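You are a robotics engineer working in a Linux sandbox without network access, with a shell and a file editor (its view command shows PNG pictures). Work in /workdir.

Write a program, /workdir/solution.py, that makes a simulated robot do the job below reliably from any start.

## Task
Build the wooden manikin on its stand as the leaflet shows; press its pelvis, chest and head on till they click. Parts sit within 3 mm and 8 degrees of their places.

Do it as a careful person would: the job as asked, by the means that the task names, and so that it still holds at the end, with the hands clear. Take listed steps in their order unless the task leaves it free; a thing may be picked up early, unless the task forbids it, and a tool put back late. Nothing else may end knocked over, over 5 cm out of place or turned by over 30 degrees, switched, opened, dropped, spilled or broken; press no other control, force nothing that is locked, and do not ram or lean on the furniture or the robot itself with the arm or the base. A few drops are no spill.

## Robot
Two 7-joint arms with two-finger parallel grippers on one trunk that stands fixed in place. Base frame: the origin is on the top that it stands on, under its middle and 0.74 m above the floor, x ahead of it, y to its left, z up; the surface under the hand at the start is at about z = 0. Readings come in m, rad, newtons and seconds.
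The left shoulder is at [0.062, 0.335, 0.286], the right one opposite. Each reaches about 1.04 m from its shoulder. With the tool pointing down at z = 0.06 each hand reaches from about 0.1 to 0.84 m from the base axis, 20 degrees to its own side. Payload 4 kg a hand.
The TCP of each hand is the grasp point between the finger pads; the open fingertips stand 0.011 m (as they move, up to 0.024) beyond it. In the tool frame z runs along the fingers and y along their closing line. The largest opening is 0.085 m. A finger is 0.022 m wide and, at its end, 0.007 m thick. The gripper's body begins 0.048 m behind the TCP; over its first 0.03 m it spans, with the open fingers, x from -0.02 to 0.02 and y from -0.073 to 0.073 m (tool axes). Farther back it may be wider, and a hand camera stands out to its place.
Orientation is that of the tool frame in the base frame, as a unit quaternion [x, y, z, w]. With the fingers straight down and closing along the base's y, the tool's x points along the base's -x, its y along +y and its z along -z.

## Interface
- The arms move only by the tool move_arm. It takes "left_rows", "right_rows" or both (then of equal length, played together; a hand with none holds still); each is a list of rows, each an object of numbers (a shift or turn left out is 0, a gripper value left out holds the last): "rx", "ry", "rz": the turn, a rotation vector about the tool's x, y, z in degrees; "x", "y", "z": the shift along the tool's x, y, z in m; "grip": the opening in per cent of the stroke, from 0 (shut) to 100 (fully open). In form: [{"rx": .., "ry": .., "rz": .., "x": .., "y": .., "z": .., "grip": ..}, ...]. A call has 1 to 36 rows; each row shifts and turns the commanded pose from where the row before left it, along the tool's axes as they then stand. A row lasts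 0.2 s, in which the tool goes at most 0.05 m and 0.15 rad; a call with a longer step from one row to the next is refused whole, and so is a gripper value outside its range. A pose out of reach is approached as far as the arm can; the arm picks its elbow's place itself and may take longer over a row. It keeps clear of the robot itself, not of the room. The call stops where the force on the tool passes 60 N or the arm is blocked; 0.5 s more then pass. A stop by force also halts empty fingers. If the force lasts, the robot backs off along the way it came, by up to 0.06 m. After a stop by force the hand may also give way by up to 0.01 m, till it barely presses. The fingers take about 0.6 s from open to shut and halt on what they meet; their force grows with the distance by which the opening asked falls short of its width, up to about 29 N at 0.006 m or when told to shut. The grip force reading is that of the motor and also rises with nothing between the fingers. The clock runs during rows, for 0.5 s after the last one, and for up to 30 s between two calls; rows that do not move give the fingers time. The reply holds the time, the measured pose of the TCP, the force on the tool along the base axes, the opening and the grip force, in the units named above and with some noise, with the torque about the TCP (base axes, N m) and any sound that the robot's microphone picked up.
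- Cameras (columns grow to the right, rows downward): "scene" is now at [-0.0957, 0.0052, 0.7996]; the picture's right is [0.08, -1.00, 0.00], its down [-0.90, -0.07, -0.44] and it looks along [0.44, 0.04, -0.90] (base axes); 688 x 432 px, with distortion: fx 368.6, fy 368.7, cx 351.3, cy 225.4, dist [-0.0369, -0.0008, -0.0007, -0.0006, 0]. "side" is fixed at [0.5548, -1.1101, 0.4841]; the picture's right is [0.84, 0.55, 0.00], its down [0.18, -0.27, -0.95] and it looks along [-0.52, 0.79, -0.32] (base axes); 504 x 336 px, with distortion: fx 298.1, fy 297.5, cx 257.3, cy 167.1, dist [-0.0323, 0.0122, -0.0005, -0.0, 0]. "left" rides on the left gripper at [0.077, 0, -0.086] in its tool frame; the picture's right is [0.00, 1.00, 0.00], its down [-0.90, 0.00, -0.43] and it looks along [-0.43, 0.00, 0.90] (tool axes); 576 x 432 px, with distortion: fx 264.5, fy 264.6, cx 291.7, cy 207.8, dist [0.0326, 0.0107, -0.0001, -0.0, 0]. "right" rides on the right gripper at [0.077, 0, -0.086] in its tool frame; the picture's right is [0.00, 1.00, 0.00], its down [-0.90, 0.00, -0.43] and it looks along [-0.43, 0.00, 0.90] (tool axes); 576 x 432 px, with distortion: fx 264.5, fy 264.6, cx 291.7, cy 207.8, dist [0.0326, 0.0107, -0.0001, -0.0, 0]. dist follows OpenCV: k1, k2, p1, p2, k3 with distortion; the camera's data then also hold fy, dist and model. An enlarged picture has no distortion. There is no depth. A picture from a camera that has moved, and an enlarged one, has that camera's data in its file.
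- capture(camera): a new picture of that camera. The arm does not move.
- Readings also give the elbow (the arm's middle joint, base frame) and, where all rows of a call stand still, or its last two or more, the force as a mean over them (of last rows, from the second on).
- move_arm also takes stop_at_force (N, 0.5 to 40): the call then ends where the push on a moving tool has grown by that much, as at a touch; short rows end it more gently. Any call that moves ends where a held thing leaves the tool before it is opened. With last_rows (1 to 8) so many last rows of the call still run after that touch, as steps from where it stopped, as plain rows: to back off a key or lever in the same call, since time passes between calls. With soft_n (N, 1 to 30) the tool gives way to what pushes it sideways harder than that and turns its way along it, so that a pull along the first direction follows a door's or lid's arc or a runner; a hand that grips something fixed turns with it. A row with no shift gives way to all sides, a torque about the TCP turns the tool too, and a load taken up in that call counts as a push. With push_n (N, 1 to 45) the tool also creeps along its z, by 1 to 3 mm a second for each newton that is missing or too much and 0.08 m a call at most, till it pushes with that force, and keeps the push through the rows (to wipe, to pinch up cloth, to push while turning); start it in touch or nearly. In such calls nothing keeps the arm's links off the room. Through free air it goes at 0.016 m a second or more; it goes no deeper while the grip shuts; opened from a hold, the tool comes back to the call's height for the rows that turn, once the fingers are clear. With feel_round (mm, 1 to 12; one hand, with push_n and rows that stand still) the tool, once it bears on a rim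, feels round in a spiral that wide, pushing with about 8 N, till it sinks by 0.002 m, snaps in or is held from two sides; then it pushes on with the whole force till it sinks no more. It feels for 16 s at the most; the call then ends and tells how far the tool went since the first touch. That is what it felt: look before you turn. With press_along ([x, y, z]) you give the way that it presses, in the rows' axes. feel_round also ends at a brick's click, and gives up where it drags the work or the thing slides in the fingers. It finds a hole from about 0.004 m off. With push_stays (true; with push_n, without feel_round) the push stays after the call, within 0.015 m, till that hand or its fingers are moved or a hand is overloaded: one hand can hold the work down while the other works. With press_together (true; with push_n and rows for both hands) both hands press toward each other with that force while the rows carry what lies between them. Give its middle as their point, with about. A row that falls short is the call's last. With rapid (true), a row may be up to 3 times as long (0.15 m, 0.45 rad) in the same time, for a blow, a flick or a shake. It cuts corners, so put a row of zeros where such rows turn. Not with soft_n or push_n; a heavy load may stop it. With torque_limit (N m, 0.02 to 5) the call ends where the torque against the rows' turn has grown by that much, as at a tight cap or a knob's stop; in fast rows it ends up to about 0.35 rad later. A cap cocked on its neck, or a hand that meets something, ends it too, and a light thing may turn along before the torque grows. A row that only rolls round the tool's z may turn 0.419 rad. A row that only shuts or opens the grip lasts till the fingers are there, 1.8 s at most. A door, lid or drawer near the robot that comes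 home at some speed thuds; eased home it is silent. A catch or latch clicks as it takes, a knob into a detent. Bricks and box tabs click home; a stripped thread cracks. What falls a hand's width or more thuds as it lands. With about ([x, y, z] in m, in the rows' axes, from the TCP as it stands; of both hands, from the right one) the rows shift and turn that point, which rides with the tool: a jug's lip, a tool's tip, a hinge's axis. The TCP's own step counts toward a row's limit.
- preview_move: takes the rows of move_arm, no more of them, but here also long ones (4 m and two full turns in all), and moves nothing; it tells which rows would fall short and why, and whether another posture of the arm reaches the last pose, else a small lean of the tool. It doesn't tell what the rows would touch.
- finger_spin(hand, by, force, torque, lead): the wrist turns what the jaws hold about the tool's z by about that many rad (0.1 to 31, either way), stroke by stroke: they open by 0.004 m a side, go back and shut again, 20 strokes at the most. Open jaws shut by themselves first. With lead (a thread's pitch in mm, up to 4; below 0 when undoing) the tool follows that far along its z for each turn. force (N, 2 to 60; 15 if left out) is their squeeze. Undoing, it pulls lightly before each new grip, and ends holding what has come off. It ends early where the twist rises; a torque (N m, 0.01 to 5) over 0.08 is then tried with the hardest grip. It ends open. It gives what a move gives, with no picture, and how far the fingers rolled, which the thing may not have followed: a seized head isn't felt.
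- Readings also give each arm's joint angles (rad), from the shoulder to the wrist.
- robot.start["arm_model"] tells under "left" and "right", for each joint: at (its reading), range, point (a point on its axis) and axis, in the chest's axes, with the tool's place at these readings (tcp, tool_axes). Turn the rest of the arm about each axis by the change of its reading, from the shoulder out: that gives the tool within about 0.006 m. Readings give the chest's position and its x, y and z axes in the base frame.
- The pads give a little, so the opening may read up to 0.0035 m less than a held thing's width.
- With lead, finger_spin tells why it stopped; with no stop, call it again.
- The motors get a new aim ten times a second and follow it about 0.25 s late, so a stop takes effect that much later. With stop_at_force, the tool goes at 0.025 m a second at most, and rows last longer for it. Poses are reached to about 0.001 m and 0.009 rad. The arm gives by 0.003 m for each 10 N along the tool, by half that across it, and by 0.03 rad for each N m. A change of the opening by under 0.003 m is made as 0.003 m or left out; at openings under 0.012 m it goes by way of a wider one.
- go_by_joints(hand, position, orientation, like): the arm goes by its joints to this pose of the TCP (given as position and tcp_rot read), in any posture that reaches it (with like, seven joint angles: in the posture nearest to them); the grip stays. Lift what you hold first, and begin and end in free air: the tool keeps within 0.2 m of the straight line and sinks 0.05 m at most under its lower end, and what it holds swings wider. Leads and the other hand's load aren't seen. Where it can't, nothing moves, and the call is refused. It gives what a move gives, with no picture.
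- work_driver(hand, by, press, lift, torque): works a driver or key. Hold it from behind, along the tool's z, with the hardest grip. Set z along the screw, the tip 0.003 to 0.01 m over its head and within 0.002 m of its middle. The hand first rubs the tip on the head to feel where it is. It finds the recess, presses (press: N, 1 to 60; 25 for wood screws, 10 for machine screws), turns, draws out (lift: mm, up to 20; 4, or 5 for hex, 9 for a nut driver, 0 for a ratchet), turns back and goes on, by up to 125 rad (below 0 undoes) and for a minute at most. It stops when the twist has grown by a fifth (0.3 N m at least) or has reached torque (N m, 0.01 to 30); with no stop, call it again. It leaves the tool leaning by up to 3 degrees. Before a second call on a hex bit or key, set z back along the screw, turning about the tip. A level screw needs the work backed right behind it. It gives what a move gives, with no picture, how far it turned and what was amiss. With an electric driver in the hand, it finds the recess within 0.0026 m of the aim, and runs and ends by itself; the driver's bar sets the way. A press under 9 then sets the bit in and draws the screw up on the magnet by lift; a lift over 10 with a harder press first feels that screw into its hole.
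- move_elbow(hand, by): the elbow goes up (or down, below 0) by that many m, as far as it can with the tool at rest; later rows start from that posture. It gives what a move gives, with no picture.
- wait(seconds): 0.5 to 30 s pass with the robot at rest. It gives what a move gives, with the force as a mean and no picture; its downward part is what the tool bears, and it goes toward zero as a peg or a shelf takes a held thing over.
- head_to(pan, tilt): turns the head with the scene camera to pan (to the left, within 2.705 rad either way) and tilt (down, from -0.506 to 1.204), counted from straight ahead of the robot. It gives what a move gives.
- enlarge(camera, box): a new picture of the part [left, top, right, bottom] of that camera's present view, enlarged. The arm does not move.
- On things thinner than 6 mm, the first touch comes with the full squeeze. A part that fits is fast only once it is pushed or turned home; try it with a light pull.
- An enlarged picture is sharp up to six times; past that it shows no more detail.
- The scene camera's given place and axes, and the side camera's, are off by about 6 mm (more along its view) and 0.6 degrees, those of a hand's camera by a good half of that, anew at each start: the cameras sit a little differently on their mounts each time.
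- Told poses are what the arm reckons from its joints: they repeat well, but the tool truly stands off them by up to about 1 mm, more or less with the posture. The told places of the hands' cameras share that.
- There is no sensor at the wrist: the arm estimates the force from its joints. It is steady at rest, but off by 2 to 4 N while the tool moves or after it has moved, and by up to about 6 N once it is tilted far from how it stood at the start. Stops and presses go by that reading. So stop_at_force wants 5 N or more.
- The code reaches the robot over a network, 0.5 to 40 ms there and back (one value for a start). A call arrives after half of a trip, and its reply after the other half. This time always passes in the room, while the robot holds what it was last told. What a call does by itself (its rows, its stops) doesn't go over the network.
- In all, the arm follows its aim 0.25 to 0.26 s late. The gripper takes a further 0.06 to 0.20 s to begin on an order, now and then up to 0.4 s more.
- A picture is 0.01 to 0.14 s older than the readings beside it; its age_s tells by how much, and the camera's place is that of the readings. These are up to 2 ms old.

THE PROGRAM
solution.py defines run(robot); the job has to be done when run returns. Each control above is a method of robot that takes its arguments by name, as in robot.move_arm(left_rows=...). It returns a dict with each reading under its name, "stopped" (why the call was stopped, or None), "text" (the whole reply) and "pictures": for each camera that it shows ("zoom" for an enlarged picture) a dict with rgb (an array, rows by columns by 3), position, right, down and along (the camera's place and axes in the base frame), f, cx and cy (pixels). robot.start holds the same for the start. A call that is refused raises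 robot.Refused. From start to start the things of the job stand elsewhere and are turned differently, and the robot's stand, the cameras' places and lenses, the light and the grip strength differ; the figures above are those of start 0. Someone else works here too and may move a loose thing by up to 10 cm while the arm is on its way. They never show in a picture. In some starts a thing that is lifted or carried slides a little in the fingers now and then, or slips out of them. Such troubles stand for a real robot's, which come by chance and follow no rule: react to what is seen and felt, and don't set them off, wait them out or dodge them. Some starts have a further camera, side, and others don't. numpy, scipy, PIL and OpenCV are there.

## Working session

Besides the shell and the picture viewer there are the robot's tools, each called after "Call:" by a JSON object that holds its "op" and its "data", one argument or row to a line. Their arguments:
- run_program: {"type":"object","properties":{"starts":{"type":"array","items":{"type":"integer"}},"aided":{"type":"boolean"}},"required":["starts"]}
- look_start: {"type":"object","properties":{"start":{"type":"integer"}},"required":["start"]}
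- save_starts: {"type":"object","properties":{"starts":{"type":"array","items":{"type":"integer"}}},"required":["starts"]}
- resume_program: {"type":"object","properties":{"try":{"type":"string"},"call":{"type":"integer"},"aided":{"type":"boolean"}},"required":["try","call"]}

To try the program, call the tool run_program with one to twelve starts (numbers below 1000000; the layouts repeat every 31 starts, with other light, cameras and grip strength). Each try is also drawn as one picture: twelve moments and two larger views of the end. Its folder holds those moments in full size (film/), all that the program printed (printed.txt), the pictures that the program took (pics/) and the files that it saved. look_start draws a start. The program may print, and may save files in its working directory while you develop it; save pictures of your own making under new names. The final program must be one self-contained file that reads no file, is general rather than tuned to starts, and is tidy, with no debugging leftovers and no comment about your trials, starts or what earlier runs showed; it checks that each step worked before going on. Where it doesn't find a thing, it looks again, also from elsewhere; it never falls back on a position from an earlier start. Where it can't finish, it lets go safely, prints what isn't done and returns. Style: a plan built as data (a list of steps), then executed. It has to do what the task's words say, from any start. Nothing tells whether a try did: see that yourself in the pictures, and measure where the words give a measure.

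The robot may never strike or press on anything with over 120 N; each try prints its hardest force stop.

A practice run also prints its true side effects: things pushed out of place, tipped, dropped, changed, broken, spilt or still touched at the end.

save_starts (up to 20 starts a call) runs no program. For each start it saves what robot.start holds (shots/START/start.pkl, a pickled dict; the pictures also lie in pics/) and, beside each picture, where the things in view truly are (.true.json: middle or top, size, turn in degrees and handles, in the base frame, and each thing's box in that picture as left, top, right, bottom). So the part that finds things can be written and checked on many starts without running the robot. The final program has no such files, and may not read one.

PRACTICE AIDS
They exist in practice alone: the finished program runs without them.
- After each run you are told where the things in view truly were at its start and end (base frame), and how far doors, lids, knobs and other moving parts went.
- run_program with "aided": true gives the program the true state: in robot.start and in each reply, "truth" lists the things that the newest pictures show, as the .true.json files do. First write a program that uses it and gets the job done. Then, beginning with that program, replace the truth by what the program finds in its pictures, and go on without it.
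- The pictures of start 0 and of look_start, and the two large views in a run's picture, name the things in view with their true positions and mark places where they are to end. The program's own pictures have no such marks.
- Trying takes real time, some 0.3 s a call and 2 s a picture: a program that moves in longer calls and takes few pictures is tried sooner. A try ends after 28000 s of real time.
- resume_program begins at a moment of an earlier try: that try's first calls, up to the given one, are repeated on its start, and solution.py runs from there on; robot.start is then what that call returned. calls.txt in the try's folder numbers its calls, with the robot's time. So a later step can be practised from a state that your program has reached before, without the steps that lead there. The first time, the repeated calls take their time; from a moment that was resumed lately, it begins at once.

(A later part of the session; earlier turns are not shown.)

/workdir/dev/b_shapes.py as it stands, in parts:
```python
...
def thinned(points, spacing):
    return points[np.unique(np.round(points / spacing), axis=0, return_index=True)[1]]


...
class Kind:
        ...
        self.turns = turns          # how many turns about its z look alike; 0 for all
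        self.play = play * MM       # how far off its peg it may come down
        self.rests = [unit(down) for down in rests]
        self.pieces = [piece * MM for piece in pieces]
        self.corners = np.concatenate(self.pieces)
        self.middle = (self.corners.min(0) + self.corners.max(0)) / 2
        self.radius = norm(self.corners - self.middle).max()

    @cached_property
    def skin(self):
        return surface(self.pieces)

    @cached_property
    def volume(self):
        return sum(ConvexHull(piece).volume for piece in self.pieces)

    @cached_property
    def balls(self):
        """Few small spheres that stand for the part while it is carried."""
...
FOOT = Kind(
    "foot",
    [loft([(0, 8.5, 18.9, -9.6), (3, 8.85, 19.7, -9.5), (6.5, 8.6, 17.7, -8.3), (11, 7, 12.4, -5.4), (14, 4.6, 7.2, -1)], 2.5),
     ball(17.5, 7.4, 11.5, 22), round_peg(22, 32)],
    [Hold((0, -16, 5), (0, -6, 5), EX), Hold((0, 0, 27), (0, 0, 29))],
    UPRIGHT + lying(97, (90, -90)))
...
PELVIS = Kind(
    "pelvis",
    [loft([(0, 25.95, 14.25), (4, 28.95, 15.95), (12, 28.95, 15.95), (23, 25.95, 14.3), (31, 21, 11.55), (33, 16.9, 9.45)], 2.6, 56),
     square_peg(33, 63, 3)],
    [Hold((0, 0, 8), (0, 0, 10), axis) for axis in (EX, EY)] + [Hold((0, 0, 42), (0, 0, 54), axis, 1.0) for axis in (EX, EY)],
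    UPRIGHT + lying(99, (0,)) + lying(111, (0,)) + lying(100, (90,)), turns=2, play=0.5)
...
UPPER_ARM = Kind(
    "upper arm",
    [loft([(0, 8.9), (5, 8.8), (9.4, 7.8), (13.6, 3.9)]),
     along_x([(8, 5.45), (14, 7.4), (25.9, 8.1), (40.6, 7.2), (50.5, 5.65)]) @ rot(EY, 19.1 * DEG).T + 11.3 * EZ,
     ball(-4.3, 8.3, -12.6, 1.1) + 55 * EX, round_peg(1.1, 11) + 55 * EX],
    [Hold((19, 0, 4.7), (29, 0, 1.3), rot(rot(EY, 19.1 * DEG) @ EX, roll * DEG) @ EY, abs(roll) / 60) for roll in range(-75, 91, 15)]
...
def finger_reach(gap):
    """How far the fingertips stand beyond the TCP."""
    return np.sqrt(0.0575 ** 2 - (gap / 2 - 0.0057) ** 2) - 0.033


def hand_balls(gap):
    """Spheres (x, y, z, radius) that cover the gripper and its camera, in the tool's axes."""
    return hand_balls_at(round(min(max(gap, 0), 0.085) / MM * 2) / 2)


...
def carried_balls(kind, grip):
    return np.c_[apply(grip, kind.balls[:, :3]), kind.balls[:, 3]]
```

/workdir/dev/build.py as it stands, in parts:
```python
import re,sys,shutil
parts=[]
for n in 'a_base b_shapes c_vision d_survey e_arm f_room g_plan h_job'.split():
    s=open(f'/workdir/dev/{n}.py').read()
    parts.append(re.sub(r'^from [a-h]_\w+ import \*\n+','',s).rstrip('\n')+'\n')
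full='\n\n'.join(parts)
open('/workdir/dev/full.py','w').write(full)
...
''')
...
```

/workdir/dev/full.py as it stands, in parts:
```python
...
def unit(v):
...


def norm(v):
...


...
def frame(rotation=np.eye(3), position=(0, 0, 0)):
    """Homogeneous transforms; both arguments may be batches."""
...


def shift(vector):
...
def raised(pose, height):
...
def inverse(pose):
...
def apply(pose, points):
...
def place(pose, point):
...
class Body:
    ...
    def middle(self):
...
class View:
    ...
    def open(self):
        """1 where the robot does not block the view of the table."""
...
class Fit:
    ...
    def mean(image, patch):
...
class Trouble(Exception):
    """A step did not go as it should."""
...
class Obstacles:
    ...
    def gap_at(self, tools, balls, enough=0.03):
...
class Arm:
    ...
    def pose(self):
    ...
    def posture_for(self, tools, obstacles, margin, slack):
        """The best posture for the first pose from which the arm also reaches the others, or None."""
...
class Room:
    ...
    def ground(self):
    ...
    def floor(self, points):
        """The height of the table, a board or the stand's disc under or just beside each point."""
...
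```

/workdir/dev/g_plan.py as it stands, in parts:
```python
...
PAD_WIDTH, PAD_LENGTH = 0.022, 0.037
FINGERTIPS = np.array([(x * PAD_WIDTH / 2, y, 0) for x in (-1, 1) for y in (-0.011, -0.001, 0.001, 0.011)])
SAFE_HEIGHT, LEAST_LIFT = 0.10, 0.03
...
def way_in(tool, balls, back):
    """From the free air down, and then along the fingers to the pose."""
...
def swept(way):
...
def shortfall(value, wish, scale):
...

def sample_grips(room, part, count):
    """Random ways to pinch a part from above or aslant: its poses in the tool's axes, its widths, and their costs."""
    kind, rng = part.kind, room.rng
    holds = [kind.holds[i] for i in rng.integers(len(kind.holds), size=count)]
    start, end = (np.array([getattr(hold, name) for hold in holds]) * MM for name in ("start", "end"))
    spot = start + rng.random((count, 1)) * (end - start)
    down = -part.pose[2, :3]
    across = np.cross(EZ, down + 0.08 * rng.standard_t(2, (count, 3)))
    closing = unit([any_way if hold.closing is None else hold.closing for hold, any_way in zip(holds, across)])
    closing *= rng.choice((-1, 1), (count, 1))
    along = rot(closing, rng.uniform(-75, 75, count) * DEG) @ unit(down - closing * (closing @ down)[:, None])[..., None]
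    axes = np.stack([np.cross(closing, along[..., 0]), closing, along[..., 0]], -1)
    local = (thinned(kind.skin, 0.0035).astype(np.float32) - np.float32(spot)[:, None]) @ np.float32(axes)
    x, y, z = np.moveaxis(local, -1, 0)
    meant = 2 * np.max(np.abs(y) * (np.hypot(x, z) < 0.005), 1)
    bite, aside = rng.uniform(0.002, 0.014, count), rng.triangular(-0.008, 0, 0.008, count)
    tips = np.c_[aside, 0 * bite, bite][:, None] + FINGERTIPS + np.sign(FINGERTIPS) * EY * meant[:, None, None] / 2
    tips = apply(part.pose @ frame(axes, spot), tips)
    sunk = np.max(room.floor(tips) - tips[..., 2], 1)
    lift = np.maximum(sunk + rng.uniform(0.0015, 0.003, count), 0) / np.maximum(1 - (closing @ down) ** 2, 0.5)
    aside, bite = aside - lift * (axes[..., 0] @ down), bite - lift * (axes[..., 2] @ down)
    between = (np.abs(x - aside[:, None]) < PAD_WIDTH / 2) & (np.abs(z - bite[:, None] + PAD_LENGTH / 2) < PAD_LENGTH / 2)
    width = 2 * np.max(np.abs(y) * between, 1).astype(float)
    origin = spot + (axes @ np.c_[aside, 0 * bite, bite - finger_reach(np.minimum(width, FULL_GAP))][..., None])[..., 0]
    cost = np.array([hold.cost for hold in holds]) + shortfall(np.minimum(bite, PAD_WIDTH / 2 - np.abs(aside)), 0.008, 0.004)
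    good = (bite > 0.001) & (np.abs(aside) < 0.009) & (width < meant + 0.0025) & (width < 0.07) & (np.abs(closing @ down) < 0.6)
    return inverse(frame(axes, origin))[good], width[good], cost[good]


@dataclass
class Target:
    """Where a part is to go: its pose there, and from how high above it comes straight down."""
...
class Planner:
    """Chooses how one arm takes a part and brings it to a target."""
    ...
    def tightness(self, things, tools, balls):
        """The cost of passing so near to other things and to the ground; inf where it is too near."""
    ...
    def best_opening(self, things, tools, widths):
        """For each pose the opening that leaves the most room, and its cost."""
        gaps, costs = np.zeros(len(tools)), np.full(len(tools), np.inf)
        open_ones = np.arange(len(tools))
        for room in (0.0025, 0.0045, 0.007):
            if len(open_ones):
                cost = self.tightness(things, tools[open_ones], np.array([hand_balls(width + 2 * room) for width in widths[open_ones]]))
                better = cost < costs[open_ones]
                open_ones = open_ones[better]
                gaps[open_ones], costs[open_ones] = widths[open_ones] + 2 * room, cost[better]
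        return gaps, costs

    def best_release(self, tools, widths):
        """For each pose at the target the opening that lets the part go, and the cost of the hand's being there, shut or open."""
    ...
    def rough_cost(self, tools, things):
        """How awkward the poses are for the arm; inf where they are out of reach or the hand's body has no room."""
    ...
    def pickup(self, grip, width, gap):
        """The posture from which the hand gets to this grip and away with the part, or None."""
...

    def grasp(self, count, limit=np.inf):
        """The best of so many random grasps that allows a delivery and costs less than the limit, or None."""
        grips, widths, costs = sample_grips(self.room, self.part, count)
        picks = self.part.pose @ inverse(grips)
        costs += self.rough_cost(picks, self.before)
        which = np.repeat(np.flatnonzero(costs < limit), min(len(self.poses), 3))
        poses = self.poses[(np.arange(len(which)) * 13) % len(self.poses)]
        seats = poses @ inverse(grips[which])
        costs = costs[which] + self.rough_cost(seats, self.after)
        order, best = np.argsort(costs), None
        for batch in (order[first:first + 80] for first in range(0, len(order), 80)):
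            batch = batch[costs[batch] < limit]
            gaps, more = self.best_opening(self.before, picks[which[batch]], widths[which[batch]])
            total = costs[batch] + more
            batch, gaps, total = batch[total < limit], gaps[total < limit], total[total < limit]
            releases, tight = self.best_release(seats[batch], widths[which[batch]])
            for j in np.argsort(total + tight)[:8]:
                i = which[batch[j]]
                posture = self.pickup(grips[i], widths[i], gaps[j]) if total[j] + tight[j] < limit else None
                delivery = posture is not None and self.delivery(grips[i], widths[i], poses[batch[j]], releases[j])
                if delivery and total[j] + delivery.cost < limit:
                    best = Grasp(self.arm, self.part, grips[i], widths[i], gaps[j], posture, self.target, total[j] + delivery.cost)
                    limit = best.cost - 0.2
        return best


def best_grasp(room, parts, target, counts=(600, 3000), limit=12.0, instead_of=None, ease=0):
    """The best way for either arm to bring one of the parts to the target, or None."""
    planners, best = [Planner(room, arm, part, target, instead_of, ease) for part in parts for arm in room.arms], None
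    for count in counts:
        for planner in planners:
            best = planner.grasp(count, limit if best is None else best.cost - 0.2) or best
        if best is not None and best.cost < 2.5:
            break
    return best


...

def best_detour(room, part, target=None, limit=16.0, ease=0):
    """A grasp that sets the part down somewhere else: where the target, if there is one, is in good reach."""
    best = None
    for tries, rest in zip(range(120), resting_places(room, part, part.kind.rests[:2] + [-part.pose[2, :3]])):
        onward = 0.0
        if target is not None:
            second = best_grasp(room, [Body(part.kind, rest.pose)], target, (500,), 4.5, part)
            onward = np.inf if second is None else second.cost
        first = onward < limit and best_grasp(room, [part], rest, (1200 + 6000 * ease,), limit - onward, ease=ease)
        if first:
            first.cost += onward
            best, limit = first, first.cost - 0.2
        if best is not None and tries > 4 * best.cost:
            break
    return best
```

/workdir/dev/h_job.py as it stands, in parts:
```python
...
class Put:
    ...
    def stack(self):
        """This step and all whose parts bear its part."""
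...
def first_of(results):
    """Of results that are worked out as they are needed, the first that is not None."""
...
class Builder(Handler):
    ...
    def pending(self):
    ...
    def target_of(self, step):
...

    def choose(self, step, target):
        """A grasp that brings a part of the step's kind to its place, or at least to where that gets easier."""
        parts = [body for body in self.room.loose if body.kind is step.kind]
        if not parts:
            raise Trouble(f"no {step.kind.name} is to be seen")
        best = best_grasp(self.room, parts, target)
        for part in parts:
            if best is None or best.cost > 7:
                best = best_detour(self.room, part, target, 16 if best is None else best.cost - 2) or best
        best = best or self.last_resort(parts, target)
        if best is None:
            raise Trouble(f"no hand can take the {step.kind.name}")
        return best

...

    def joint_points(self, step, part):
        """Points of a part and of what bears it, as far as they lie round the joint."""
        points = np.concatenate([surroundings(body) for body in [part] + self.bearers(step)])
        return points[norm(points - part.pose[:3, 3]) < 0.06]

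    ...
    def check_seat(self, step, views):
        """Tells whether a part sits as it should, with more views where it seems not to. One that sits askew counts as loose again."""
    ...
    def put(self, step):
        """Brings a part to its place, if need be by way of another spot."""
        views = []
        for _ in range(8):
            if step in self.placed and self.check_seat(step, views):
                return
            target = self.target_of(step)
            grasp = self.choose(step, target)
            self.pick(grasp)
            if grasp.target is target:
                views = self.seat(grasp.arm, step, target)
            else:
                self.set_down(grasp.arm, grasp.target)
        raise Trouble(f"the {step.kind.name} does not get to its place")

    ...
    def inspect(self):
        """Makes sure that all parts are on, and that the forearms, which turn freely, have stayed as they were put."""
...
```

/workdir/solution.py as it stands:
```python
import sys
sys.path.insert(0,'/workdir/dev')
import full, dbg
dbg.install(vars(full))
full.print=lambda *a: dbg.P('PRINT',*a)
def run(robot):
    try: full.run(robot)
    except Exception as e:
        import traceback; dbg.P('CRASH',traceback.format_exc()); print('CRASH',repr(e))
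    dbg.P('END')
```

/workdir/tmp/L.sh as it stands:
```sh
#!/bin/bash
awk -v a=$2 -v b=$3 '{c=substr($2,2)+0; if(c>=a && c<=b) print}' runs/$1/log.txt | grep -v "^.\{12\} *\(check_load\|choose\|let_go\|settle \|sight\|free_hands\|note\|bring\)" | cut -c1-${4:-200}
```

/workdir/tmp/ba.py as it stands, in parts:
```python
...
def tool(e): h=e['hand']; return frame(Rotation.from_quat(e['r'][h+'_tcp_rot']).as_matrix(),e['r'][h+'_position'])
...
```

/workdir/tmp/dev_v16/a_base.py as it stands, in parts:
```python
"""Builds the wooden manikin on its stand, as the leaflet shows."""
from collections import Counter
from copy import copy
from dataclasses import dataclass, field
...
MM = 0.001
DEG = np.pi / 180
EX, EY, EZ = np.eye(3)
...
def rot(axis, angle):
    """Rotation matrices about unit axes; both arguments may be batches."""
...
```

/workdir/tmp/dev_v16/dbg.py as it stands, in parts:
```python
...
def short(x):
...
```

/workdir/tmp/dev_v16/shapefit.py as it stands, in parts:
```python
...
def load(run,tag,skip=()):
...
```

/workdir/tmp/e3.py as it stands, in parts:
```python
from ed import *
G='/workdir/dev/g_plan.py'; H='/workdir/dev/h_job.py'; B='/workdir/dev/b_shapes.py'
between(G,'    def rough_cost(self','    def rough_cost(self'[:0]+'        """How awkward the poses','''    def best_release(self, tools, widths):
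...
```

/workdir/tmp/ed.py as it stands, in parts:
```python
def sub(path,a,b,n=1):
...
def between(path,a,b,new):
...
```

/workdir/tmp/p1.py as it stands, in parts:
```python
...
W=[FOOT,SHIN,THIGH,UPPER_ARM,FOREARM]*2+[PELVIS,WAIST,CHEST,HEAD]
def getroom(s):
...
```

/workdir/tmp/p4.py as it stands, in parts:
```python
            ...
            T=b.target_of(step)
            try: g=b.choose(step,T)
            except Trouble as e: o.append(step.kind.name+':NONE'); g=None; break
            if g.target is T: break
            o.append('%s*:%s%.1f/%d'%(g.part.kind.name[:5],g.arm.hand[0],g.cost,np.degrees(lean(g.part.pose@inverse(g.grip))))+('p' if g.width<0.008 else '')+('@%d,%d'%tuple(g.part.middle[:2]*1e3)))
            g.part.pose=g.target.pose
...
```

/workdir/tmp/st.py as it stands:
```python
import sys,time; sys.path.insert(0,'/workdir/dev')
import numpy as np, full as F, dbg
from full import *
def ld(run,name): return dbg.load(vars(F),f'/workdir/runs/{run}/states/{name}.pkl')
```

```bash
cd /workdir/tmp; export OMP_NUM_THREADS=1; cat > q9.py <<'EOF'
import p1,dbg,inspect
from p1 import getroom,sys,time
from h_job import *
import g_plan
np.set_printoptions(precision=1,suppress=True)
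src=inspect.getsource(sample_grips).replace("return inverse(frame(axes, origin))[good], width[good], cost[good]","return locals()")
ns=dict(vars(g_plan)); exec(src,ns)
for s,kind in ((10,PELVIS),(13,UPPER_ARM)):
    room=getroom(s); part=[p for p in room.loose if p.kind is kind][0]
    print('lowest',part.skin[:,2].min()*1e3,'highest',part.skin[:,2].max()*1e3,'on floor',(part.skin[:,2]-room.floor(part.skin)).min()*1e3)
    L=ns['sample_grips'](room,part,20000)
    for h in kind.holds:
        m=np.array([x is h for x in L['holds']])
        f=lambda k:L[k][m]
        print(h.start,np.round(h.closing,2) if h.closing is not None else None,'tilt %.2f'%np.abs(f('closing')@L['down']).mean(),'bite',(f('bite')>0.001).mean().round(2),'aside',(np.abs(f('aside'))<0.009).mean().round(2),'width',(f('width')<f('meant')+0.0025).mean().round(2),'lift %.1f'%(1e3*np.median(f('lift'))),'good',f('good').mean().round(3))
EOF
python q9.py; cd ..; python - <<'EOF'
import json
for s,n in ((10,'pelvis'),(13,'upper arm')):
    for t in json.load(open(f'/workdir/shots/{s}/pics/000_scene.true.json')):
        if n in t['name'] or 'board' in t['name']: print(t)
EOF
```

```text
lowest -1.637900274238366 highest 43.94447544938106 on floor -5.681246563802313
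(0, 0, 8) [1. 0. 0.] tilt 0.48 bite 0.24 aside 0.56 width 1.0 lift 13.7 good 0.003
(0, 0, 8) [0. 1. 0.] tilt 0.79 bite 0.22 aside 0.44 width 1.0 lift 27.5 good 0.0
(0, 0, 42) [1. 0. 0.] tilt 0.48 bite 0.17 aside 0.49 width 0.3 lift 16.2 good 0.0
(0, 0, 42) [0. 1. 0.] tilt 0.79 bite 0.14 aside 0.44 width 0.02 lift 27.0 good 0.0
lowest -0.2767530853735687 highest 20.77747673630182 on floor -7.72980584771058
(19, 0, 4.7) [-0.3  0.3 -0.9] tilt 0.47 bite 0.14 aside 0.45 width 1.0 lift 17.6 good 0.0
(19, 0, 4.7) [-0.3  0.5 -0.8] tilt 0.23 bite 0.13 aside 0.39 width 1.0 lift 17.6 good 0.0
(19, 0, 4.7) [-0.2  0.7 -0.7] tilt 0.02 bite 0.09 aside 0.36 width 1.0 lift 19.7 good 0.006
(19, 0, 4.7) [-0.2  0.9 -0.5] tilt 0.27 bite 0.05 aside 0.29 width 1.0 lift 26.2 good 0.0
(19, 0, 4.7) [-0.1  1.  -0.2] tilt 0.51 bite 0.08 aside 0.3 width 1.0 lift 31.2 good 0.0
(19, 0, 4.7) [0. 1. 0.] tilt 0.71 bite 0.08 aside 0.22 width 1.0 lift 35.8 good 0.0
(19, 0, 4.7) [0.1 1.  0.2] tilt 0.86 bite 0.12 aside 0.38 width 1.0 lift 35.7 good 0.0
(19, 0, 4.7) [0.2 0.9 0.5] tilt 0.95 bite 0.47 aside 0.68 width 0.88 lift 31.8 good 0.0
(19, 0, 4.7) [0.2 0.7 0.7] tilt 0.98 bite 0.65 aside 0.88 width 0.39 lift 31.4 good 0.0
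(19, 0, 4.7) [0.3 0.5 0.8] tilt 0.94 bite 0.33 aside 0.7 width 0.57 lift 32.8 good 0.0
(19, 0, 4.7) [0.3 0.3 0.9] tilt 0.84 bite 0.11 aside 0.38 width 0.94 lift 32.4 good 0.0
(19, 0, 4.7) [0.3 0.  0.9] tilt 0.68 bite 0.08 aside 0.34 width 1.0 lift 28.0 good 0.0
(0, 0, 3) [0.6 0.8 0. ] tilt 0.58 bite 0.09 aside 0.39 width 0.28 lift 23.1 good 0.0
(0, 0, 3) [0.3 0.9 0. ] tilt 0.68 bite 0.07 aside 0.35 width 0.92 lift 28.5 good 0.0
(0, 0, 3) [0. 1. 0.] tilt 0.71 bite 0.06 aside 0.32 width 1.0 lift 32.9 good 0.0
(0, 0, 3) [-0.3  0.9  0. ] tilt 0.65 bite 0.09 aside 0.35 width 1.0 lift 26.2 good 0.0
(0, 0, 3) [-0.6  0.8  0. ] tilt 0.51 bite 0.13 aside 0.41 width 1.0 lift 20.2 good 0.0
(55, 0, -4.3) None tilt 0.10 bite 0.44 aside 0.73 width 0.76 lift 11.8 good 0.011
(55, 0, -4.3) None tilt 0.10 bite 0.44 aside 0.73 width 0.76 lift 11.8 good 0.011Traceback (most recent call last):
  File "<stdin>", line 4, in <module>
TypeError: string indices must be integers, not 'str'
```

```bash
cd /workdir/tmp; export OMP_NUM_THREADS=1; cat > q10.py <<'EOF'
import p1,dbg,inspect,re
from p1 import getroom,sys,time
from h_job import *
import g_plan
np.set_printoptions(precision=1,suppress=True)
old=open('dev_v16/g_plan.py').read(); old=old[old.index('def sample_grips'):old.index('@dataclass\nclass Target')]
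ns=dict(vars(g_plan)); exec(old,ns)
for s,kind in ((10,PELVIS),(13,UPPER_ARM)):
  room=getroom(s); part=[p for p in room.loose if p.kind is kind][0]
  print(s,room.boards[0],room.boards[1])
  for arm in room.arms:
    g,w,c=ns['sample_grips'](part,room.rng,20000); picks=part.pose@inverse(g)
    P=Planner(room,arm,part,Target(room.stand.pose,0.01,np.eye(4)[None]))
    rc=P.rough_cost(picks,P.before); ok=np.flatnonzero(np.isfinite(rc))
    gaps,cost=P.best_opening(P.before,picks[ok],w[ok]); k=np.isfinite(cost); ok,gaps,cost=ok[k],gaps[k],cost[k]
    print(arm.hand,len(g),np.isfinite(rc).sum(),len(ok))
    for j in np.argsort(cost+c[ok])[:4]:
        i=ok[j]; B=hand_balls(gaps[j]); W=apply(picks[i],B[:,:3]); m=np.argsort(W[:,2]-B[:,3])[:1]
        print('  ',picks[i,:3,2]*100,'w %.1f c %.1f rc %.1f t %.1f'%(w[i]*1e3,c[i],rc[i],cost[j]),'tip in part',1e3*place(inverse(g[i]),(0,0,finger_reach(w[i]))),'lowest ball',W[m]*1e3,B[m]*1e3,'ground',1e3*P.ground.gap_at(picks[i],B,0.003))
EOF
python q10.py;  python - <<'EOF'
import json
for s,n in ((10,'pelvis'),(13,'upper arm')):
    d=json.load(open(f'/workdir/shots/{s}/pics/000_scene.true.json'))
    for t in (d if isinstance(d,list) else d['things']):
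        if n in t['name'] or 'board' in t['name']: print(t)
EOF
```

```text
10 (array([[ 0. , -1. ,  0. ,  0.3],
       [ 1. ,  0. ,  0. ,  0.6],
       [ 0. ,  0. ,  1. ,  0. ],
       [ 0. ,  0. ,  0. ,  1. ]]), array([0.1, 0.1, 0. ])) (array([[ 0. , -1. ,  0. ,  0.3],
       [ 1. ,  0. ,  0. ,  0.2],
       [ 0. ,  0. ,  1. ,  0. ],
       [ 0. ,  0. ,  0. ,  1. ]]), array([0.1, 0.1, 0. ]))
left 5478 1266 1
   [ 61.  -56.8 -55.2] w 57.8 c 2.1 rc 0.8 t 0.9 tip in part [ 0. -1.  1.] lowest ball [[150.  521.5   2.4]] [[  9.7 -37.2  17.1   1.3]] ground 1.123098475610341
right 5402 429 1
   [ -6.2  83.1 -55.3] w 57.8 c 2.2 rc 0.8 t 0.6 tip in part [ 0.  -6.7 12.2] lowest ball [[151.4 518.1   2.8]] [[ -9.7 -37.2  17.1   1.3]] ground 1.4805091646776467
13 (array([[ 0. , -1. ,  0. ,  0.3],
       [ 1. ,  0. ,  0. ,  0.2],
       [ 0. ,  0. ,  1. ,  0. ],
       [ 0. ,  0. ,  0. ,  1. ]]), array([0.1, 0.1, 0. ])) (array([[ 0.1, -1. ,  0. ,  0.3],
       [ 1. ,  0.1,  0. , -0.2],
       [ 0. ,  0. ,  1. ,  0. ],
       [ 0. ,  0. ,  0. ,  1. ]]), array([0.1, 0.1, 0. ]))
left 3783 803 0
right 3742 382 0
{'name': 'manikin pelvis', 'centre': [0.174, 0.554, 0.015], 'size': [0.058, 0.032, 0.063], 'yaw': -154.0, 'tilt': 112, 'foot_top_z': [-0.024, 0.054], 'box': [286, 233, 305, 241]}
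{'name': 'manikin upper arm', 'centre': [0.365, -0.035, 0.008], 'size': [0.072, 0.018, 0.027], 'yaw': -87.0, 'tilt': 12, 'foot_top_z': [-0.013, 0.028], 'box': [358, 182, 390, 191]}
{'name': 'manikin upper arm', 'centre': [0.176, -0.32, 0.011], 'size': [0.072, 0.018, 0.027], 'yaw': 83.0, 'tilt': 135, 'foot_top_z': [-0.008, 0.029], 'box': [489, 256, 523, 271]}
```

```bash
cd /workdir/tmp; export OMP_NUM_THREADS=1; cat > e4.py <<'EOF'
from ed import *
G='/workdir/dev/g_plan.py'; H='/workdir/dev/h_job.py'; B='/workdir/dev/b_shapes.py'
between(G,'def sample_grips(','@dataclass\nclass Target','''def finger_axes(closing, down, rng):
    """Tool axes that close along these lines, with the fingers coming from above or aslant."""
    closing = closing * rng.choice((-1, 1), (len(closing), 1))
    along = rot(closing, rng.uniform(-75, 75, len(closing)) * DEG) @ unit(down - closing * (closing @ down)[:, None])[..., None]
    return np.stack([np.cross(closing, along[..., 0]), closing, along[..., 0]], -1)


def skin_from(kind, tools):
    """The x, y and z of a part's skin in the axes of each tool."""
    points = thinned(kind.skin, 0.0035).astype(np.float32)
    return np.moveaxis((points - np.float32(tools[:, None, :3, 3])) @ np.float32(tools[:, :3, :3]), -1, 0)


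def under_pads(x, z, more=0.0):
    """Which points lie between the pads, counted from the middle of the fingertips."""
    return (np.abs(x) < PAD_WIDTH / 2 + more) & (z < more) & (z > -PAD_LENGTH)


def needed_lift(room, tips, widths):
    """How far the fingertips must be raised to be clear of what lies under them."""
    corners = apply(tips, FINGERTIPS + np.sign(FINGERTIPS) * EY * widths[:, None, None] / 2)
    return np.maximum(np.max(room.floor(corners) - corners[..., 2], 1) + room.rng.uniform(0.001, 0.003, len(tips)), 0)


def grips_at(tips, widths):
    """The part's poses in the tool's axes, from those of the fingertips in the part's axes."""
    return inverse(tips @ shift(-finger_reach(np.minimum(widths, FULL_GAP))[:, None] * EZ))


def proper_grips(room, part, count):
    """Random pinches at a part's holds: its poses in the tool's axes, its widths, and their costs."""
    kind, rng, down = part.kind, room.rng, -part.pose[2, :3]
    holds = [kind.holds[i] for i in rng.integers(len(kind.holds), size=count)]
    start, end = (np.array([getattr(hold, name) for hold in holds]) * MM for name in ("start", "end"))
    across = np.cross(EZ, down + 0.08 * rng.standard_t(2, (count, 3)))
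    closing = unit([any_way if hold.closing is None else hold.closing for hold, any_way in zip(holds, across)])
    spots = frame(finger_axes(closing, down, rng), start + rng.random((count, 1)) * (end - start))
    x, y, z = skin_from(kind, spots)
    meant = 2 * np.max(np.abs(y) * (np.hypot(x, z) < 0.005), 1)
    reach = np.c_[rng.triangular(-0.008, 0, 0.008, count), np.zeros(count), rng.uniform(0.002, 0.014, count)]
    sinking = down @ spots[:, :3, :3] * (1, 0, 1)
    reach -= sinking * (needed_lift(room, part.pose @ spots @ shift(reach), meant) / np.maximum(norm(sinking) ** 2, 0.5))[:, None]
    aside, _, bite = reach.T
    width = 2 * np.max(np.abs(y) * under_pads(x - aside[:, None], z - bite[:, None]), 1).astype(float)
    cost = np.array([hold.cost for hold in holds]) + shortfall(np.minimum(bite, PAD_WIDTH / 2 - np.abs(aside)), 0.008, 0.004)
    good = (bite > 0.001) & (np.abs(aside) < 0.009) & (width < meant + 0.0025) & (width < 0.07) & (np.abs(closing @ down) < 0.6)
    return grips_at(spots @ shift(reach), width)[good], width[good], cost[good]


def makeshift_grips(room, part, count):
    """The same for pinches anywhere, if the pads meet the part at two spots that face each other and are not steep."""
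    kind, rng, down = part.kind, room.rng, -part.pose[2, :3]
    closing = unit(unit(np.cross(down, rng.normal(0, 1, (count, 3)))) + down * rng.normal(0, 0.25, (count, 1)))
    tips = frame(finger_axes(closing, down, rng), kind.skin[rng.integers(len(kind.skin), size=count)])
    tips, width = tips @ shift(rng.uniform((-0.008, 0, 0.002), (0.008, 0, 0.016), (count, 3))), None
    for _ in range(3):
        if width is not None:
            tips = shift(-down * needed_lift(room, part.pose @ tips, width)[:, None]) @ tips
        x, y, z = skin_from(kind, tips)
        heights = np.where(under_pads(x, z), [y, -y], np.float32(-0.1))
        sides = heights.max(2)
        tips, width = tips @ shift((sides[0] - sides[1])[:, None] / 2 * EY), np.maximum(sides.sum(0), 0).astype(float)
    touching = heights > sides[..., None] - 0.0007
    spots = np.stack([np.sum(touching * each, 2) / touching.sum(2) for each in (x, z)], -1)
    askew = norm(spots[0] - spots[1]) / np.maximum(width, 0.001)
    steep = np.max(np.where(under_pads(x, z, 0.004), [y, -y], np.float32(-0.1)).max(2) - sides, 0) / 0.004
    edge = np.minimum(PAD_WIDTH / 2 - np.abs(spots[..., 0]), -spots[..., 1]).min(0)
    cost = 3 + (askew / 0.25) ** 2 + (steep / 0.2) ** 2 + shortfall(edge, 0.005, 0.003)
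    good = (width > 0.005) & (width < 0.076) & (askew < 0.5) & (steep < 0.45)
    return grips_at(tips, width)[good], width[good], cost[good]


''')
sub(G,"(-0.011, -0.001, 0.001, 0.011)","(-0.01, -0.001, 0.001, 0.01)")
sub(G,'''    def grasp(self, count, limit=np.inf):
        """The best of so many random grasps that allows a delivery and costs less than the limit, or None."""
        grips, widths, costs = sample_grips(self.room, self.part, count)
''','''    def grasp(self, sampler, count, limit):
        """The best of so many random grasps that allows a delivery and costs less than the limit, or None."""
        grips, widths, costs = sampler(self.room, self.part, count)
''')
sub(G,"instead_of=None, ease=0):","instead_of=None, ease=0, sampler=proper_grips):")
sub(G,"planner.grasp(count, limit if","planner.grasp(sampler, count, limit if")
sub(G,"widths[open_ones] + 2 * room, cost[better]","np.minimum(widths[open_ones] + 2 * room, FULL_GAP), cost[better]")
EOF
python e4.py; cat > q11.py <<'EOF'
import p1,dbg
from p1 import getroom,sys,time
from h_job import *
np.set_printoptions(precision=1,suppress=True)
for s,kind in ((10,PELVIS),(13,UPPER_ARM),(11,UPPER_ARM),(2,FOOT)):
  room=getroom(s); part=min([p for p in room.loose if p.kind is kind],key=lambda p:p.middle[0])
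  print(s,dbg.short(part))
  for sampler in (proper_grips,makeshift_grips):
   for arm in room.arms:
    t=time.time(); g,w,c=sampler(room,part,6000); t=time.time()-t; picks=part.pose@inverse(g)
    P=Planner(room,arm,part,Target(room.stand.pose,0.01,np.eye(4)[None]))
    rc=P.rough_cost(picks,P.before); ok=np.flatnonzero(np.isfinite(rc))
    gaps,cost=P.best_opening(P.before,picks[ok],w[ok]); k=np.isfinite(cost); ok,gaps,cost=ok[k],gaps[k],cost[k]
    print(' ',sampler.__name__,arm.hand,'%.1fs'%t,len(g),np.isfinite(rc).sum(),len(ok))
    for j in np.argsort(cost+c[ok]+rc[ok])[:3]:
        i=ok[j]
        print('     z',picks[i,:3,2]*100,'closing in part',g[i,1,:3]*100,'w %.1f c %.1f rc %.1f t %.1f'%(w[i]*1e3,c[i],rc[i],cost[j]),'tip in part',1e3*place(inverse(g[i]),(0,0,finger_reach(w[i]))),P.pickup(g[i],w[i],gaps[j]) is not None)
EOF
python q11.py
```

```text
10 pelvis@[174.5 554.5  13.5]
  proper_grips left 0.2s 63 2 2
     z [ 56.6 -75.5 -33.2] closing in part [-100.    0.    0.] w 57.8 c 2.4 rc 1.3 t 0.1 tip in part [ 0.  -4.8  0.6] True
     z [ 59.7 -29.4 -74.7] closing in part [-100.    0.    0.] w 57.8 c 2.9 rc 1.4 t 0.0 tip in part [ 0.   0.2 -0.3] True
  proper_grips right 0.1s 61 0 0
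  makeshift_grips left 0.4s 1580 509 469
     z [ 41.1 -44.2 -79.7] closing in part [97.2 23.3  0.5] w 57.5 c 3.1 rc 0.8 t 0.0 tip in part [-1.5  6.3  1.2] True
     z [ 55.6 -43.4 -70.9] closing in part [90.5 16.5 39.2] w 57.2 c 3.3 rc 0.8 t 0.0 tip in part [0.6 5.  6.4] True
     z [ 50.9 -61.1 -60.6] closing in part [93.9 24.7 24.1] w 57.2 c 3.3 rc 0.8 t 0.0 tip in part [0.2 4.4 3.1] True
  makeshift_grips right 0.4s 1608 40 34
     z [  3.3  53.1 -84.6] closing in part [98.3 10.  15.1] w 58.1 c 3.6 rc 0.5 t 0.0 tip in part [-0.8  1.3 12.5] False
     z [  0.4  61.  -79.2] closing in part [93.7 34.7 -4.9] w 56.7 c 3.8 rc 0.5 t 0.0 tip in part [-0.   1.4 18. ] False
     z [  0.4  57.  -82.1] closing in part [92.3 38.  -5.6] w 56.4 c 3.9 rc 0.5 t 0.0 tip in part [-1.7  4.4 10.4] False
13 upper arm@[ 176.3 -320.1   10.5]
  proper_grips left 0.1s 8 0 0
  proper_grips right 0.1s 5 0 0
  makeshift_grips left 0.2s 491 69 49
     z [ -5.1   0.9 -99.9] closing in part [-99.3  11.6  -3.5] w 71.4 c 3.3 rc 0.6 t 0.6 tip in part [27.3  3.7  6.5] False
     z [ -2.8  -7.5 -99.7] closing in part [-99.9  -5.    1. ] w 71.9 c 4.1 rc 0.5 t 0.0 tip in part [27.2 -0.6  8.6] False
     z [-18.4 -57.6 -79.7] closing in part [  8.6 -75.8  64.7] w 17.9 c 5.1 rc 0.6 t 0.0 tip in part [-6.8 -1.   4.2] False
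  makeshift_grips right 0.2s 483 18 9
     z [-39.3 -71.7 -57.6] closing in part [ 62.2 -19.2  75.9] w 15.2 c 5.1 rc 0.4 t 0.0 tip in part [53.1 -9.2 -5.4] True
     z [-20.  -65.  -73.3] closing in part [72.6  6.5 68.4] w 15.1 c 6.3 rc 0.7 t 0.0 tip in part [55.2 -6.9 -4. ] True
     z [-54.2  -0.1 -84.1] closing in part [ 38.1 -90.   21.2] w 16.1 c 6.4 rc 1.1 t 0.0 tip in part [-10.5  -4.9   3.2] True
11 upper arm@[ 146.1 -342.7   15.4]
  proper_grips left 0.1s 493 5 0
  proper_grips right 0.1s 483 0 0
  makeshift_grips left 0.2s 912 64 22
     z [-16.5 -76.7 -62. ] closing in part [-32.  -84.2  43.4] w 18.0 c 4.4 rc 0.7 t 0.0 tip in part [ 5.8  1.  10.8] True
     z [-46.2   2.1 -88.7] closing in part [99.5  4.2 -9.1] w 72.2 c 4.0 rc 1.2 t 0.7 tip in part [27.6 -6.4  3.1] False
     z [-52.7  -5.  -84.8] closing in part [98.1 -7.8 17.9] w 64.6 c 5.3 rc 0.6 t 0.1 tip in part [21.4 -7.  12.3] True
  makeshift_grips right 0.2s 940 16 10
     z [-18.3 -77.9 -60. ] closing in part [-34.  -83.6  43.1] w 18.0 c 3.8 rc 1.2 t 0.0 tip in part [ 4.9  0.9 10.1] True
     z [-22.5 -70.9 -66.8] closing in part [-30.  -78.3  54.6] w 17.8 c 4.3 rc 1.2 t 0.0 tip in part [ 5.1  2.4 10.9] False
     z [  1.7 -77.  -63.7] closing in part [-23.5 -93.5  26.4] w 17.3 c 6.2 rc 1.2 t 0.2 tip in part [0.6 1.1 9. ] False
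2 foot@[ 89.7 259.8  16.1]
  proper_grips left 0.1s 1387 7 4
     z [-32.6  59.  -73.9] closing in part [-49.   87.2   0. ] w 5.6 c 0.6 rc 1.0 t 0.0 tip in part [ 6.3  3.5 28.3] False
     z [-23.3  59.5 -76.9] closing in part [-37.   92.9   0. ] w 7.9 c 1.0 rc 1.1 t 0.0 tip in part [ 5.5  2.2 28.1] False
     z [ 80.3  49.9 -32.6] closing in part [-84.4 -53.6   0. ] w 7.8 c 0.4 rc 1.3 t 0.5 tip in part [  7.5 -11.8  29.2] False
  proper_grips right 0.1s 1421 91 55
     z [-17.9  28.2 -94.3] closing in part [-53.5  84.5   0. ] w 7.0 c 0.4 rc 0.6 t 0.0 tip in part [-0.1 -0.  22.1] False
     z [ 23.2  47.5 -84.9] closing in part [43.6 90.   0. ] w 6.6 c 0.6 rc 0.8 t 0.0 tip in part [ 1.3 -0.6 24. ] False
     z [ 20.9  33.6 -91.9] closing in part [52.8 84.9  0. ] w 5.7 c 0.8 rc 0.6 t 0.0 tip in part [-3.7  2.3 21.6] False
  makeshift_grips left 0.2s 676 30 9
     z [-20.4  70.  -68.4] closing in part [ 32.5 -94.5   4.3] w 34.4 c 10.2 rc 1.0 t 0.0 tip in part [ 6. -7. 11.] True
     z [-35.2  56.5 -74.6] closing in part [-44.5  89.1   8.9] w 33.3 c 10.6 rc 0.9 t 0.0 tip in part [ 3.4 -8.6 12.4] True
     z [-32.7  55.1 -76.8] closing in part [ 38.7 -91.5 -11.6] w 33.9 c 11.3 rc 1.3 t 0.0 tip in part [ 4.8 -8.3 12.3] False
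  makeshift_grips right 0.2s 689 83 33
     z [-73.2   6.9 -67.8] closing in part [99.8 -3.8  4.8] w 17.4 c 4.4 rc 0.5 t 0.5 tip in part [-0.  -1.3 11.3] False
     z [-70.4   5.  -70.9] closing in part [99.8  1.   6.9] w 17.2 c 4.8 rc 0.5 t 0.1 tip in part [-0.6 -2.  11.5] False
     z [-19.6  42.7 -88.3] closing in part [-84.6  43.4 -30.9] w 14.3 c 5.7 rc 0.7 t 0.0 tip in part [-3.  -8.6 13.7] True
```

```bash
cd /workdir/tmp; export OMP_NUM_THREADS=1; cat > e5.py <<'EOF'
from ed import *
G='/workdir/dev/g_plan.py'; H='/workdir/dev/h_job.py'; B='/workdir/dev/b_shapes.py'
sub(G,"target=None, limit=16.0, ease=0):","target, limit, sampler, ease=0):")
sub(G,"best_grasp(room, [part], rest, (1200 + 6000 * ease,), limit - onward, ease=ease)","best_grasp(room, [part], rest, (1200,), limit - onward, ease=ease, sampler=sampler)")
sub(G,'''@dataclass
class Target:''','''SAMPLERS = (proper_grips, makeshift_grips)


@dataclass
class Target:''')
between(H,'    def choose(self','    def joint_points','''    def choose(self, step, target, tries):
        """A grasp that brings a part of the step's kind to its place, or at least to where that gets easier."""
        parts = [body for body in self.room.loose if body.kind is step.kind]
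        if not parts:
            raise Trouble(f"no {step.kind.name} is to be seen")
        best = best_grasp(self.room, parts, target)
        for sampler, part in product(SAMPLERS, parts):
            if best is None or best.cost > 7:
                best = best_detour(self.room, part, target, 16 if best is None else best.cost - 2, sampler) or best
        if best is None and tries > 1:
            best = best_grasp(self.room, parts, target, (12000,), 20, ease=1)
        best = best or self.clearing(parts, target, tries)
        if best is None:
            raise Trouble(f"no hand can take the {step.kind.name}")
        return best

    def clearing(self, parts, target, tries):
        """A grasp that moves one of the parts, or a neighbour of theirs or of the target, to any free spot; or None."""
        spots = [target.pose[:3, 3]] + [part.middle for part in parts]
        distances = {body: norm((body.middle - spots)[:, :2]).min() for body in self.room.loose if body not in parts}
        movable = deque(parts + sorted((body for body in distances if distances[body] < 0.15), key=distances.get))
        movable.rotate(-tries)
        return first_of(best_detour(self.room, body, None, 20, sampler, ease) for body, ease, sampler in product(movable, (0, 1), SAMPLERS))

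''')
sub(H,'''        for _ in range(8):
            if step in self.placed and self.check_seat(step, views):
                return
            target = self.target_of(step)
            grasp = self.choose(step, target)''','''        for tries in range(8):
            if step in self.placed and self.check_seat(step, views):
                return
            target = self.target_of(step)
            grasp = self.choose(step, target, tries)''')
sub('/workdir/dev/a_base.py','from collections import Counter\n','from collections import Counter, deque\n')
sub('/workdir/dev/a_base.py','cached_property\n','cached_property\nfrom itertools import product\n')
EOF
python e5.py; sed -i 's/b.choose(step,T)/b.choose(step,T,k)/; s/((.p. if g.width<0.008 else ..)+(.@%d/XX/' p4.py; sed -i "s/('p' if g.width<0.008 else '')+('@/('w%d'%(g.width*1e3))+('@/" p4.py; (python p4.py 10 2 10 1 3 5 7 > a.txt &  python p4.py 11 13 13 12 8 9 14 > b.txt; wait); cat a.txt b.txt | cut -c1-320
```

```text
10 34s pelvi*:l7.3/38w57@174,554
2 36s foot*:r7.2/50w8@336,-95 shin:r4.9/65 upper:l5.6/7 upper*:l5.5/37w16@141,308
10 34s pelvi*:l7.3/38w57@174,554
1 3s foot:r6.2/36p
3 6s chest*:l2.4/9w47@339,223 upper:l4.2/15
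5 11s pelvi*:l3.1/41w57@216,388 chest*:l2.5/8w50@122,-115 upper:r5.1/16
7 11s pelvi*:r3.1/5w57@112,34 chest*:r3.4/3w50@425,19 upper:l5.1/41
11 86s pelvi*:r3.7/17w57@115,206 upper*:l6.4/54w18@146,-342
13 109s foot*:l4.5/14w6@119,-5 pelvi*:r6.0/4w57@109,32 chest:r5.6/67p upper*:l7.7/33w17@176,-320 upper*:l1.9/2w16@423,72 upper*:r10.3/26w72@375,-75
13 112s foot*:l4.5/14w6@119,-5 pelvi*:r6.0/4w57@109,32 chest:r5.6/67p upper*:l7.7/33w17@176,-320 upper*:l1.9/2w16@423,72 upper*:r10.3/26w72@375,-75
12 10s foot:l4.3/23p pelvi*:l3.7/15w57@383,762 chest*:r3.3/3w50@143,205
8 6s pelvi*:l4.3/23w57@207,533
9 5s foot*:l3.8/13w5@258,-190
14 4s foot:l5.7/38p
```

```bash
cd /workdir; python dev/build.py; grep "PRINT\|CRASH\|NOVIEW\|SLID\|ALT\|REFUSED\|reopen\|Traceback" runs/016_start6/log.txt | cut -c1-200; bash tmp/L.sh 016_start6 440 480 220
```

```text
2239 lines
  186 c211        > REFUSED go_by_joints go_by_joints was refused: it found no way there; nothing moved {'hand': '', 'position': array([0.37, 0.09, 0.22]), 'orientation': array([ 0.93, -0.  , -0.35,  
  187 c214        > REFUSED go_by_joints go_by_joints was refused: it found no way there; nothing moved {'hand': '', 'position': array([0.37, 0.09, 0.22]), 'orientation': array([ 0.93, -0.  , -0.35,  
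  188 c217        > REFUSED go_by_joints go_by_joints was refused: it found no way there; nothing moved {'hand': '', 'position': array([0.37, 0.09, 0.22]), 'orientation': array([ 0.93, -0.  , -0.35,  
  189 c219        > REFUSED go_by_joints go_by_joints was refused: it found no way there; nothing moved {'hand': '', 'position': array([0.35, 0.12, 0.25]), 'orientation': array([ 0.9 , -0.06, -0.4 ,  
  190 c222        > REFUSED go_by_joints go_by_joints was refused: it found no way there; nothing moved {'hand': '', 'position': array([0.37, 0.09, 0.22]), 'orientation': array([ 0.93, -0.  , -0.35,  
  274 c343      NOVIEW left
  311 c384      NOVIEW right
  322 c385      NOVIEW right
  387 c472  PRINT Trouble at 'put on the pelvis': the pelvis cannot be brought to its place as it is held.
  498 c603    SLID waist [-1.23 -1.86 -0.17] [-0.52 -2.46 -0.53]
  543 c660  PRINT Trouble at 'put on the chest': the right arm has no free way.
  556 c671       SLID chest [-0.49  1.57 -0.57] [-0.84 -0.38 -2.61]
  699 c863    SLID upper arm [-0.2  -0.59  1.5 ] [1.87 0.48 0.19]
  724 c879        > REFUSED go_by_joints go_by_joints was refused: it found no way there; nothing moved {'hand': '', 'position': array([-0.06, -0.27,  0.66]), 'orientation': array([-0.39,  0.17,  0.51
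  755 c944      > REFUSED go_by_joints go_by_joints was refused: it found no way there; nothing moved {'hand': '', 'position': array([ 0.17, -0.13,  0.65]), 'orientation': array([-0.1 ,  0.7 ,  0.58, 
  757 c946      > REFUSED go_by_joints go_by_joints was refused: it found no way there; nothing moved {'hand': '', 'position': array([ 0.15, -0.05,  0.68]), 'orientation': array([-0.43,  0.58,  0.26, 
  883 c1122 PRINT The manikin is built.
  370 c442     settled in 0 miss [-0.09 -0.18 -0.41] rot [ 0.24 -0.03 -0.02] exact [249.17 160.44 148.91]
  370 c443       > move_arm right {'stop_at_force': 6} None [] pos [248.5 160.7 143.4] F [-0.3 -1.2 -0.2]
  371 c445     fit53 measure thigh d[ 0.4  0.1 -0.1] r[-0.1  0.4 -0.1] 93-2/101,17-0/18 a0.94 | shin d[ 0.2  0.1 -0.2] r[ 0.1  0.3 -0. ] 133-4/137,55-2/57 a0.94 doubt 0.275
  371 c446     height_left 6.3 exact [249.4  160.44 142.61]
  372 c447       > move_arm right {'stop_at_force': 6} None [] pos [248.3 160.5 137.3] F [ 1.  -1.6  0.4]
  373 c449     fit54 measure thigh d[0.3 0.2 0. ] r[-0.2  0.2 -0.2] 90-1/95,15-0/20 a0.94 | shin d[-0.1  0.  -0.2] r[0.1 0.2 0. ] 124-5/131,54-1/56 a0.94 doubt 0.271
  373 c450     height_left 0.4 exact [249.47 160.28 136.55]
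  377 c457   check_seat put on the right thigh 
  377 c457    fit55 locate thigh d[ 0.5  0.1 -0.3] r[ 0.   0.2 -1.1] 99-0/196,70-1/71 a0.96 | shin d[-0.3  0.1 -0.2] r[ 0.3 -0.3 -0.1] 124-5/130,49-3/53 a0.93 doubt 0.206
  377 c457  put put on the pelvis
  378 c457   pick G(left pelvis@[355.67 482.78  12.63] w57.8 gap71.8 cost1.1 z[-0.11 -0.59 -0.8 ] rise23)
  382 c466    fit56 pick pelvis d[-0.  -0.7  0.4] r[-1.2 -0.5  0.2] 278-0/279,279-0/281 a0.99 
  385 c468      > move_arm left {'stop_at_force': 8} None [] pos [353.5 461.2  24. ] F [ 0.  -0.7  0.9]
  387 c472     fit57 fit_load pelvis d[ 0.2 -0.5 -0.1] r[ 0.2  0.8 -0.2] 206-0/218 a0.97 
  387 c472   seat left put on the pelvis 
  387 c472     !! Trouble the pelvis cannot be brought to its place as it is held
  387 c472  PRINT Trouble at 'put on the pelvis': the pelvis cannot be brought to its place as it is held.
  387 c472  recover
  387 c472    put_aside left
  388 c473      fit58 fit_load pelvis d[-0.  -0.2  0. ] r[ 0.   0.3 -0. ] 207-0/217 a0.97 
  388 c473     set_down left 
  392 c478        fit59 fit_load pelvis d[-0.  -0.  -0.1] r[-0.4 -0.3 -0.3] 208-2/217 a0.96 
  394 c480        > move_arm left {'stop_at_force': 5} stopped in row 5 (left hand): the force on the tool changed by as much as was asked; the commanded pose now lies on the row's line, as far along as the tool got [] p
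```

```bash
cd /workdir/tmp; cat > q12.py <<'EOF'
from st import *
np.set_printoptions(precision=2,suppress=True)
b=ld('016_start6','t472'); room=b.room; arm=room.arms[0]; step=b.pending()[0]; target=b.target_of(step)
grip,width=arm.load.pose,arm.gap+0.001
for ease in (0,1):
    P=Planner(room,arm,arm.carried,target,ease=ease)
    tools=P.poses@inverse(grip)
    print(ease,P.rough_cost(tools,P.after),P.best_release(tools,np.full(len(tools),width)))
    for pose,gap in zip(P.poses,P.best_release(tools,np.full(len(tools),width))[0]):
        hand, load = hand_balls(width), carried_balls(PELVIS, grip)
        both, tool = np.concatenate([hand, load]), pose @ inverse(grip)
        way = way_in(raised(tool, target.rise), both, 0.06); out = way_in(tool, hand_balls(gap), 0.05)
        print(' z',tool[:3,2],P.tightness(P.carrying, swept(way + [tool]), hand).max(),P.tightness(P.after, swept(out), hand_balls(gap)).max(),P.carrying.gap_at(swept(way), load).min(), arm.posture_for(np.array(way + out), P.carrying, 0.004 - P.ease, P.slack),P.carrying.gap_at(np.array([way[0], out[0]]), both))
        print(np.round(1e3*P.carrying.gap_at(swept(way), load),1))
EOF
python q12.py; cd ..; bash tmp/L.sh 016_start6 640 662 220
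```

```text
0 [ inf 0.53] (array([0.07, 0.07]), array([2.77, 2.64]))
 z [ 0.89  0.01 -0.46] 2.7704328501781754 0.011794050109804832 0.007804392052856834 None [0.03 0.03]
[30.  30.  30.  30.  30.  30.  25.6 19.4 14.5 11.1  7.8]
 z [-0.89 -0.01 -0.46] 2.642179499065743 0.012669752531778515 0.007838714450613977 None [0.03 0.02]
[30.  30.  30.  30.  30.  30.  26.  19.7 14.5 11.   7.8]
1 [ inf 0.53] (array([0.07, 0.07]), array([2.77, 2.64]))
 z [ 0.89  0.01 -0.46] 2.7704328501781754 0.011794050109804832 0.007804392052856834 None [0.03 0.03]
[30.  30.  30.  30.  30.  30.  25.6 19.4 14.5 11.1  7.8]
 z [-0.89 -0.01 -0.46] 2.642179499065743 0.012669752531778515 0.007838714450613977 None [0.03 0.02]
[30.  30.  30.  30.  30.  30.  26.  19.7 14.5 11.   7.8]
  529 c644   check_seat put on the waist 
  529 c644    fit88 locate waist d[-0.1  0.1  0.3] r[-0.2 -0.1  0.2] 51-0/51,57-3/60 a0.93 | pelvis d[-0.1 -0.4  0.6] r[ 0.2 -0.1 -0.5] 79-3/83,84-7/91 a0.91 doubt 0.398
  529 c644  put put on the chest
  529 c644   pick G(right chest@[402.18 -39.24  17.28] w49.5 gap54.5 cost3.9 z[-0.14  0.   -0.99] rise19)
  534 c654    fit89 pick chest d[ 1.7 -0.3  0.8] r[-0.2 -0.1  0.1] 370-3/378,273-6/284 a0.98 
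  535 c656      > move_arm right {'stop_at_force': 8} None [] pos [406.8 -13.9  34.1] F [0.6 1.  2.2]
  537 c660     fit90 fit_load chest d[-0.2  0.3  0.1] r[ 0.2  0.2 -0.3] 204-0/205 a0.97 
  537 c660   seat right put on the chest 
  543 c660     !! NoWay the right arm has no free way
  543 c660  PRINT Trouble at 'put on the chest': the right arm has no free way.
  543 c660  recover
  545 c661    put_aside right
  545 c662      fit91 fit_load chest d[-0.  0.  0.] r[-0.   0.2 -0. ] 203-0/203 a0.97 
  545 c662     set_down right 
```

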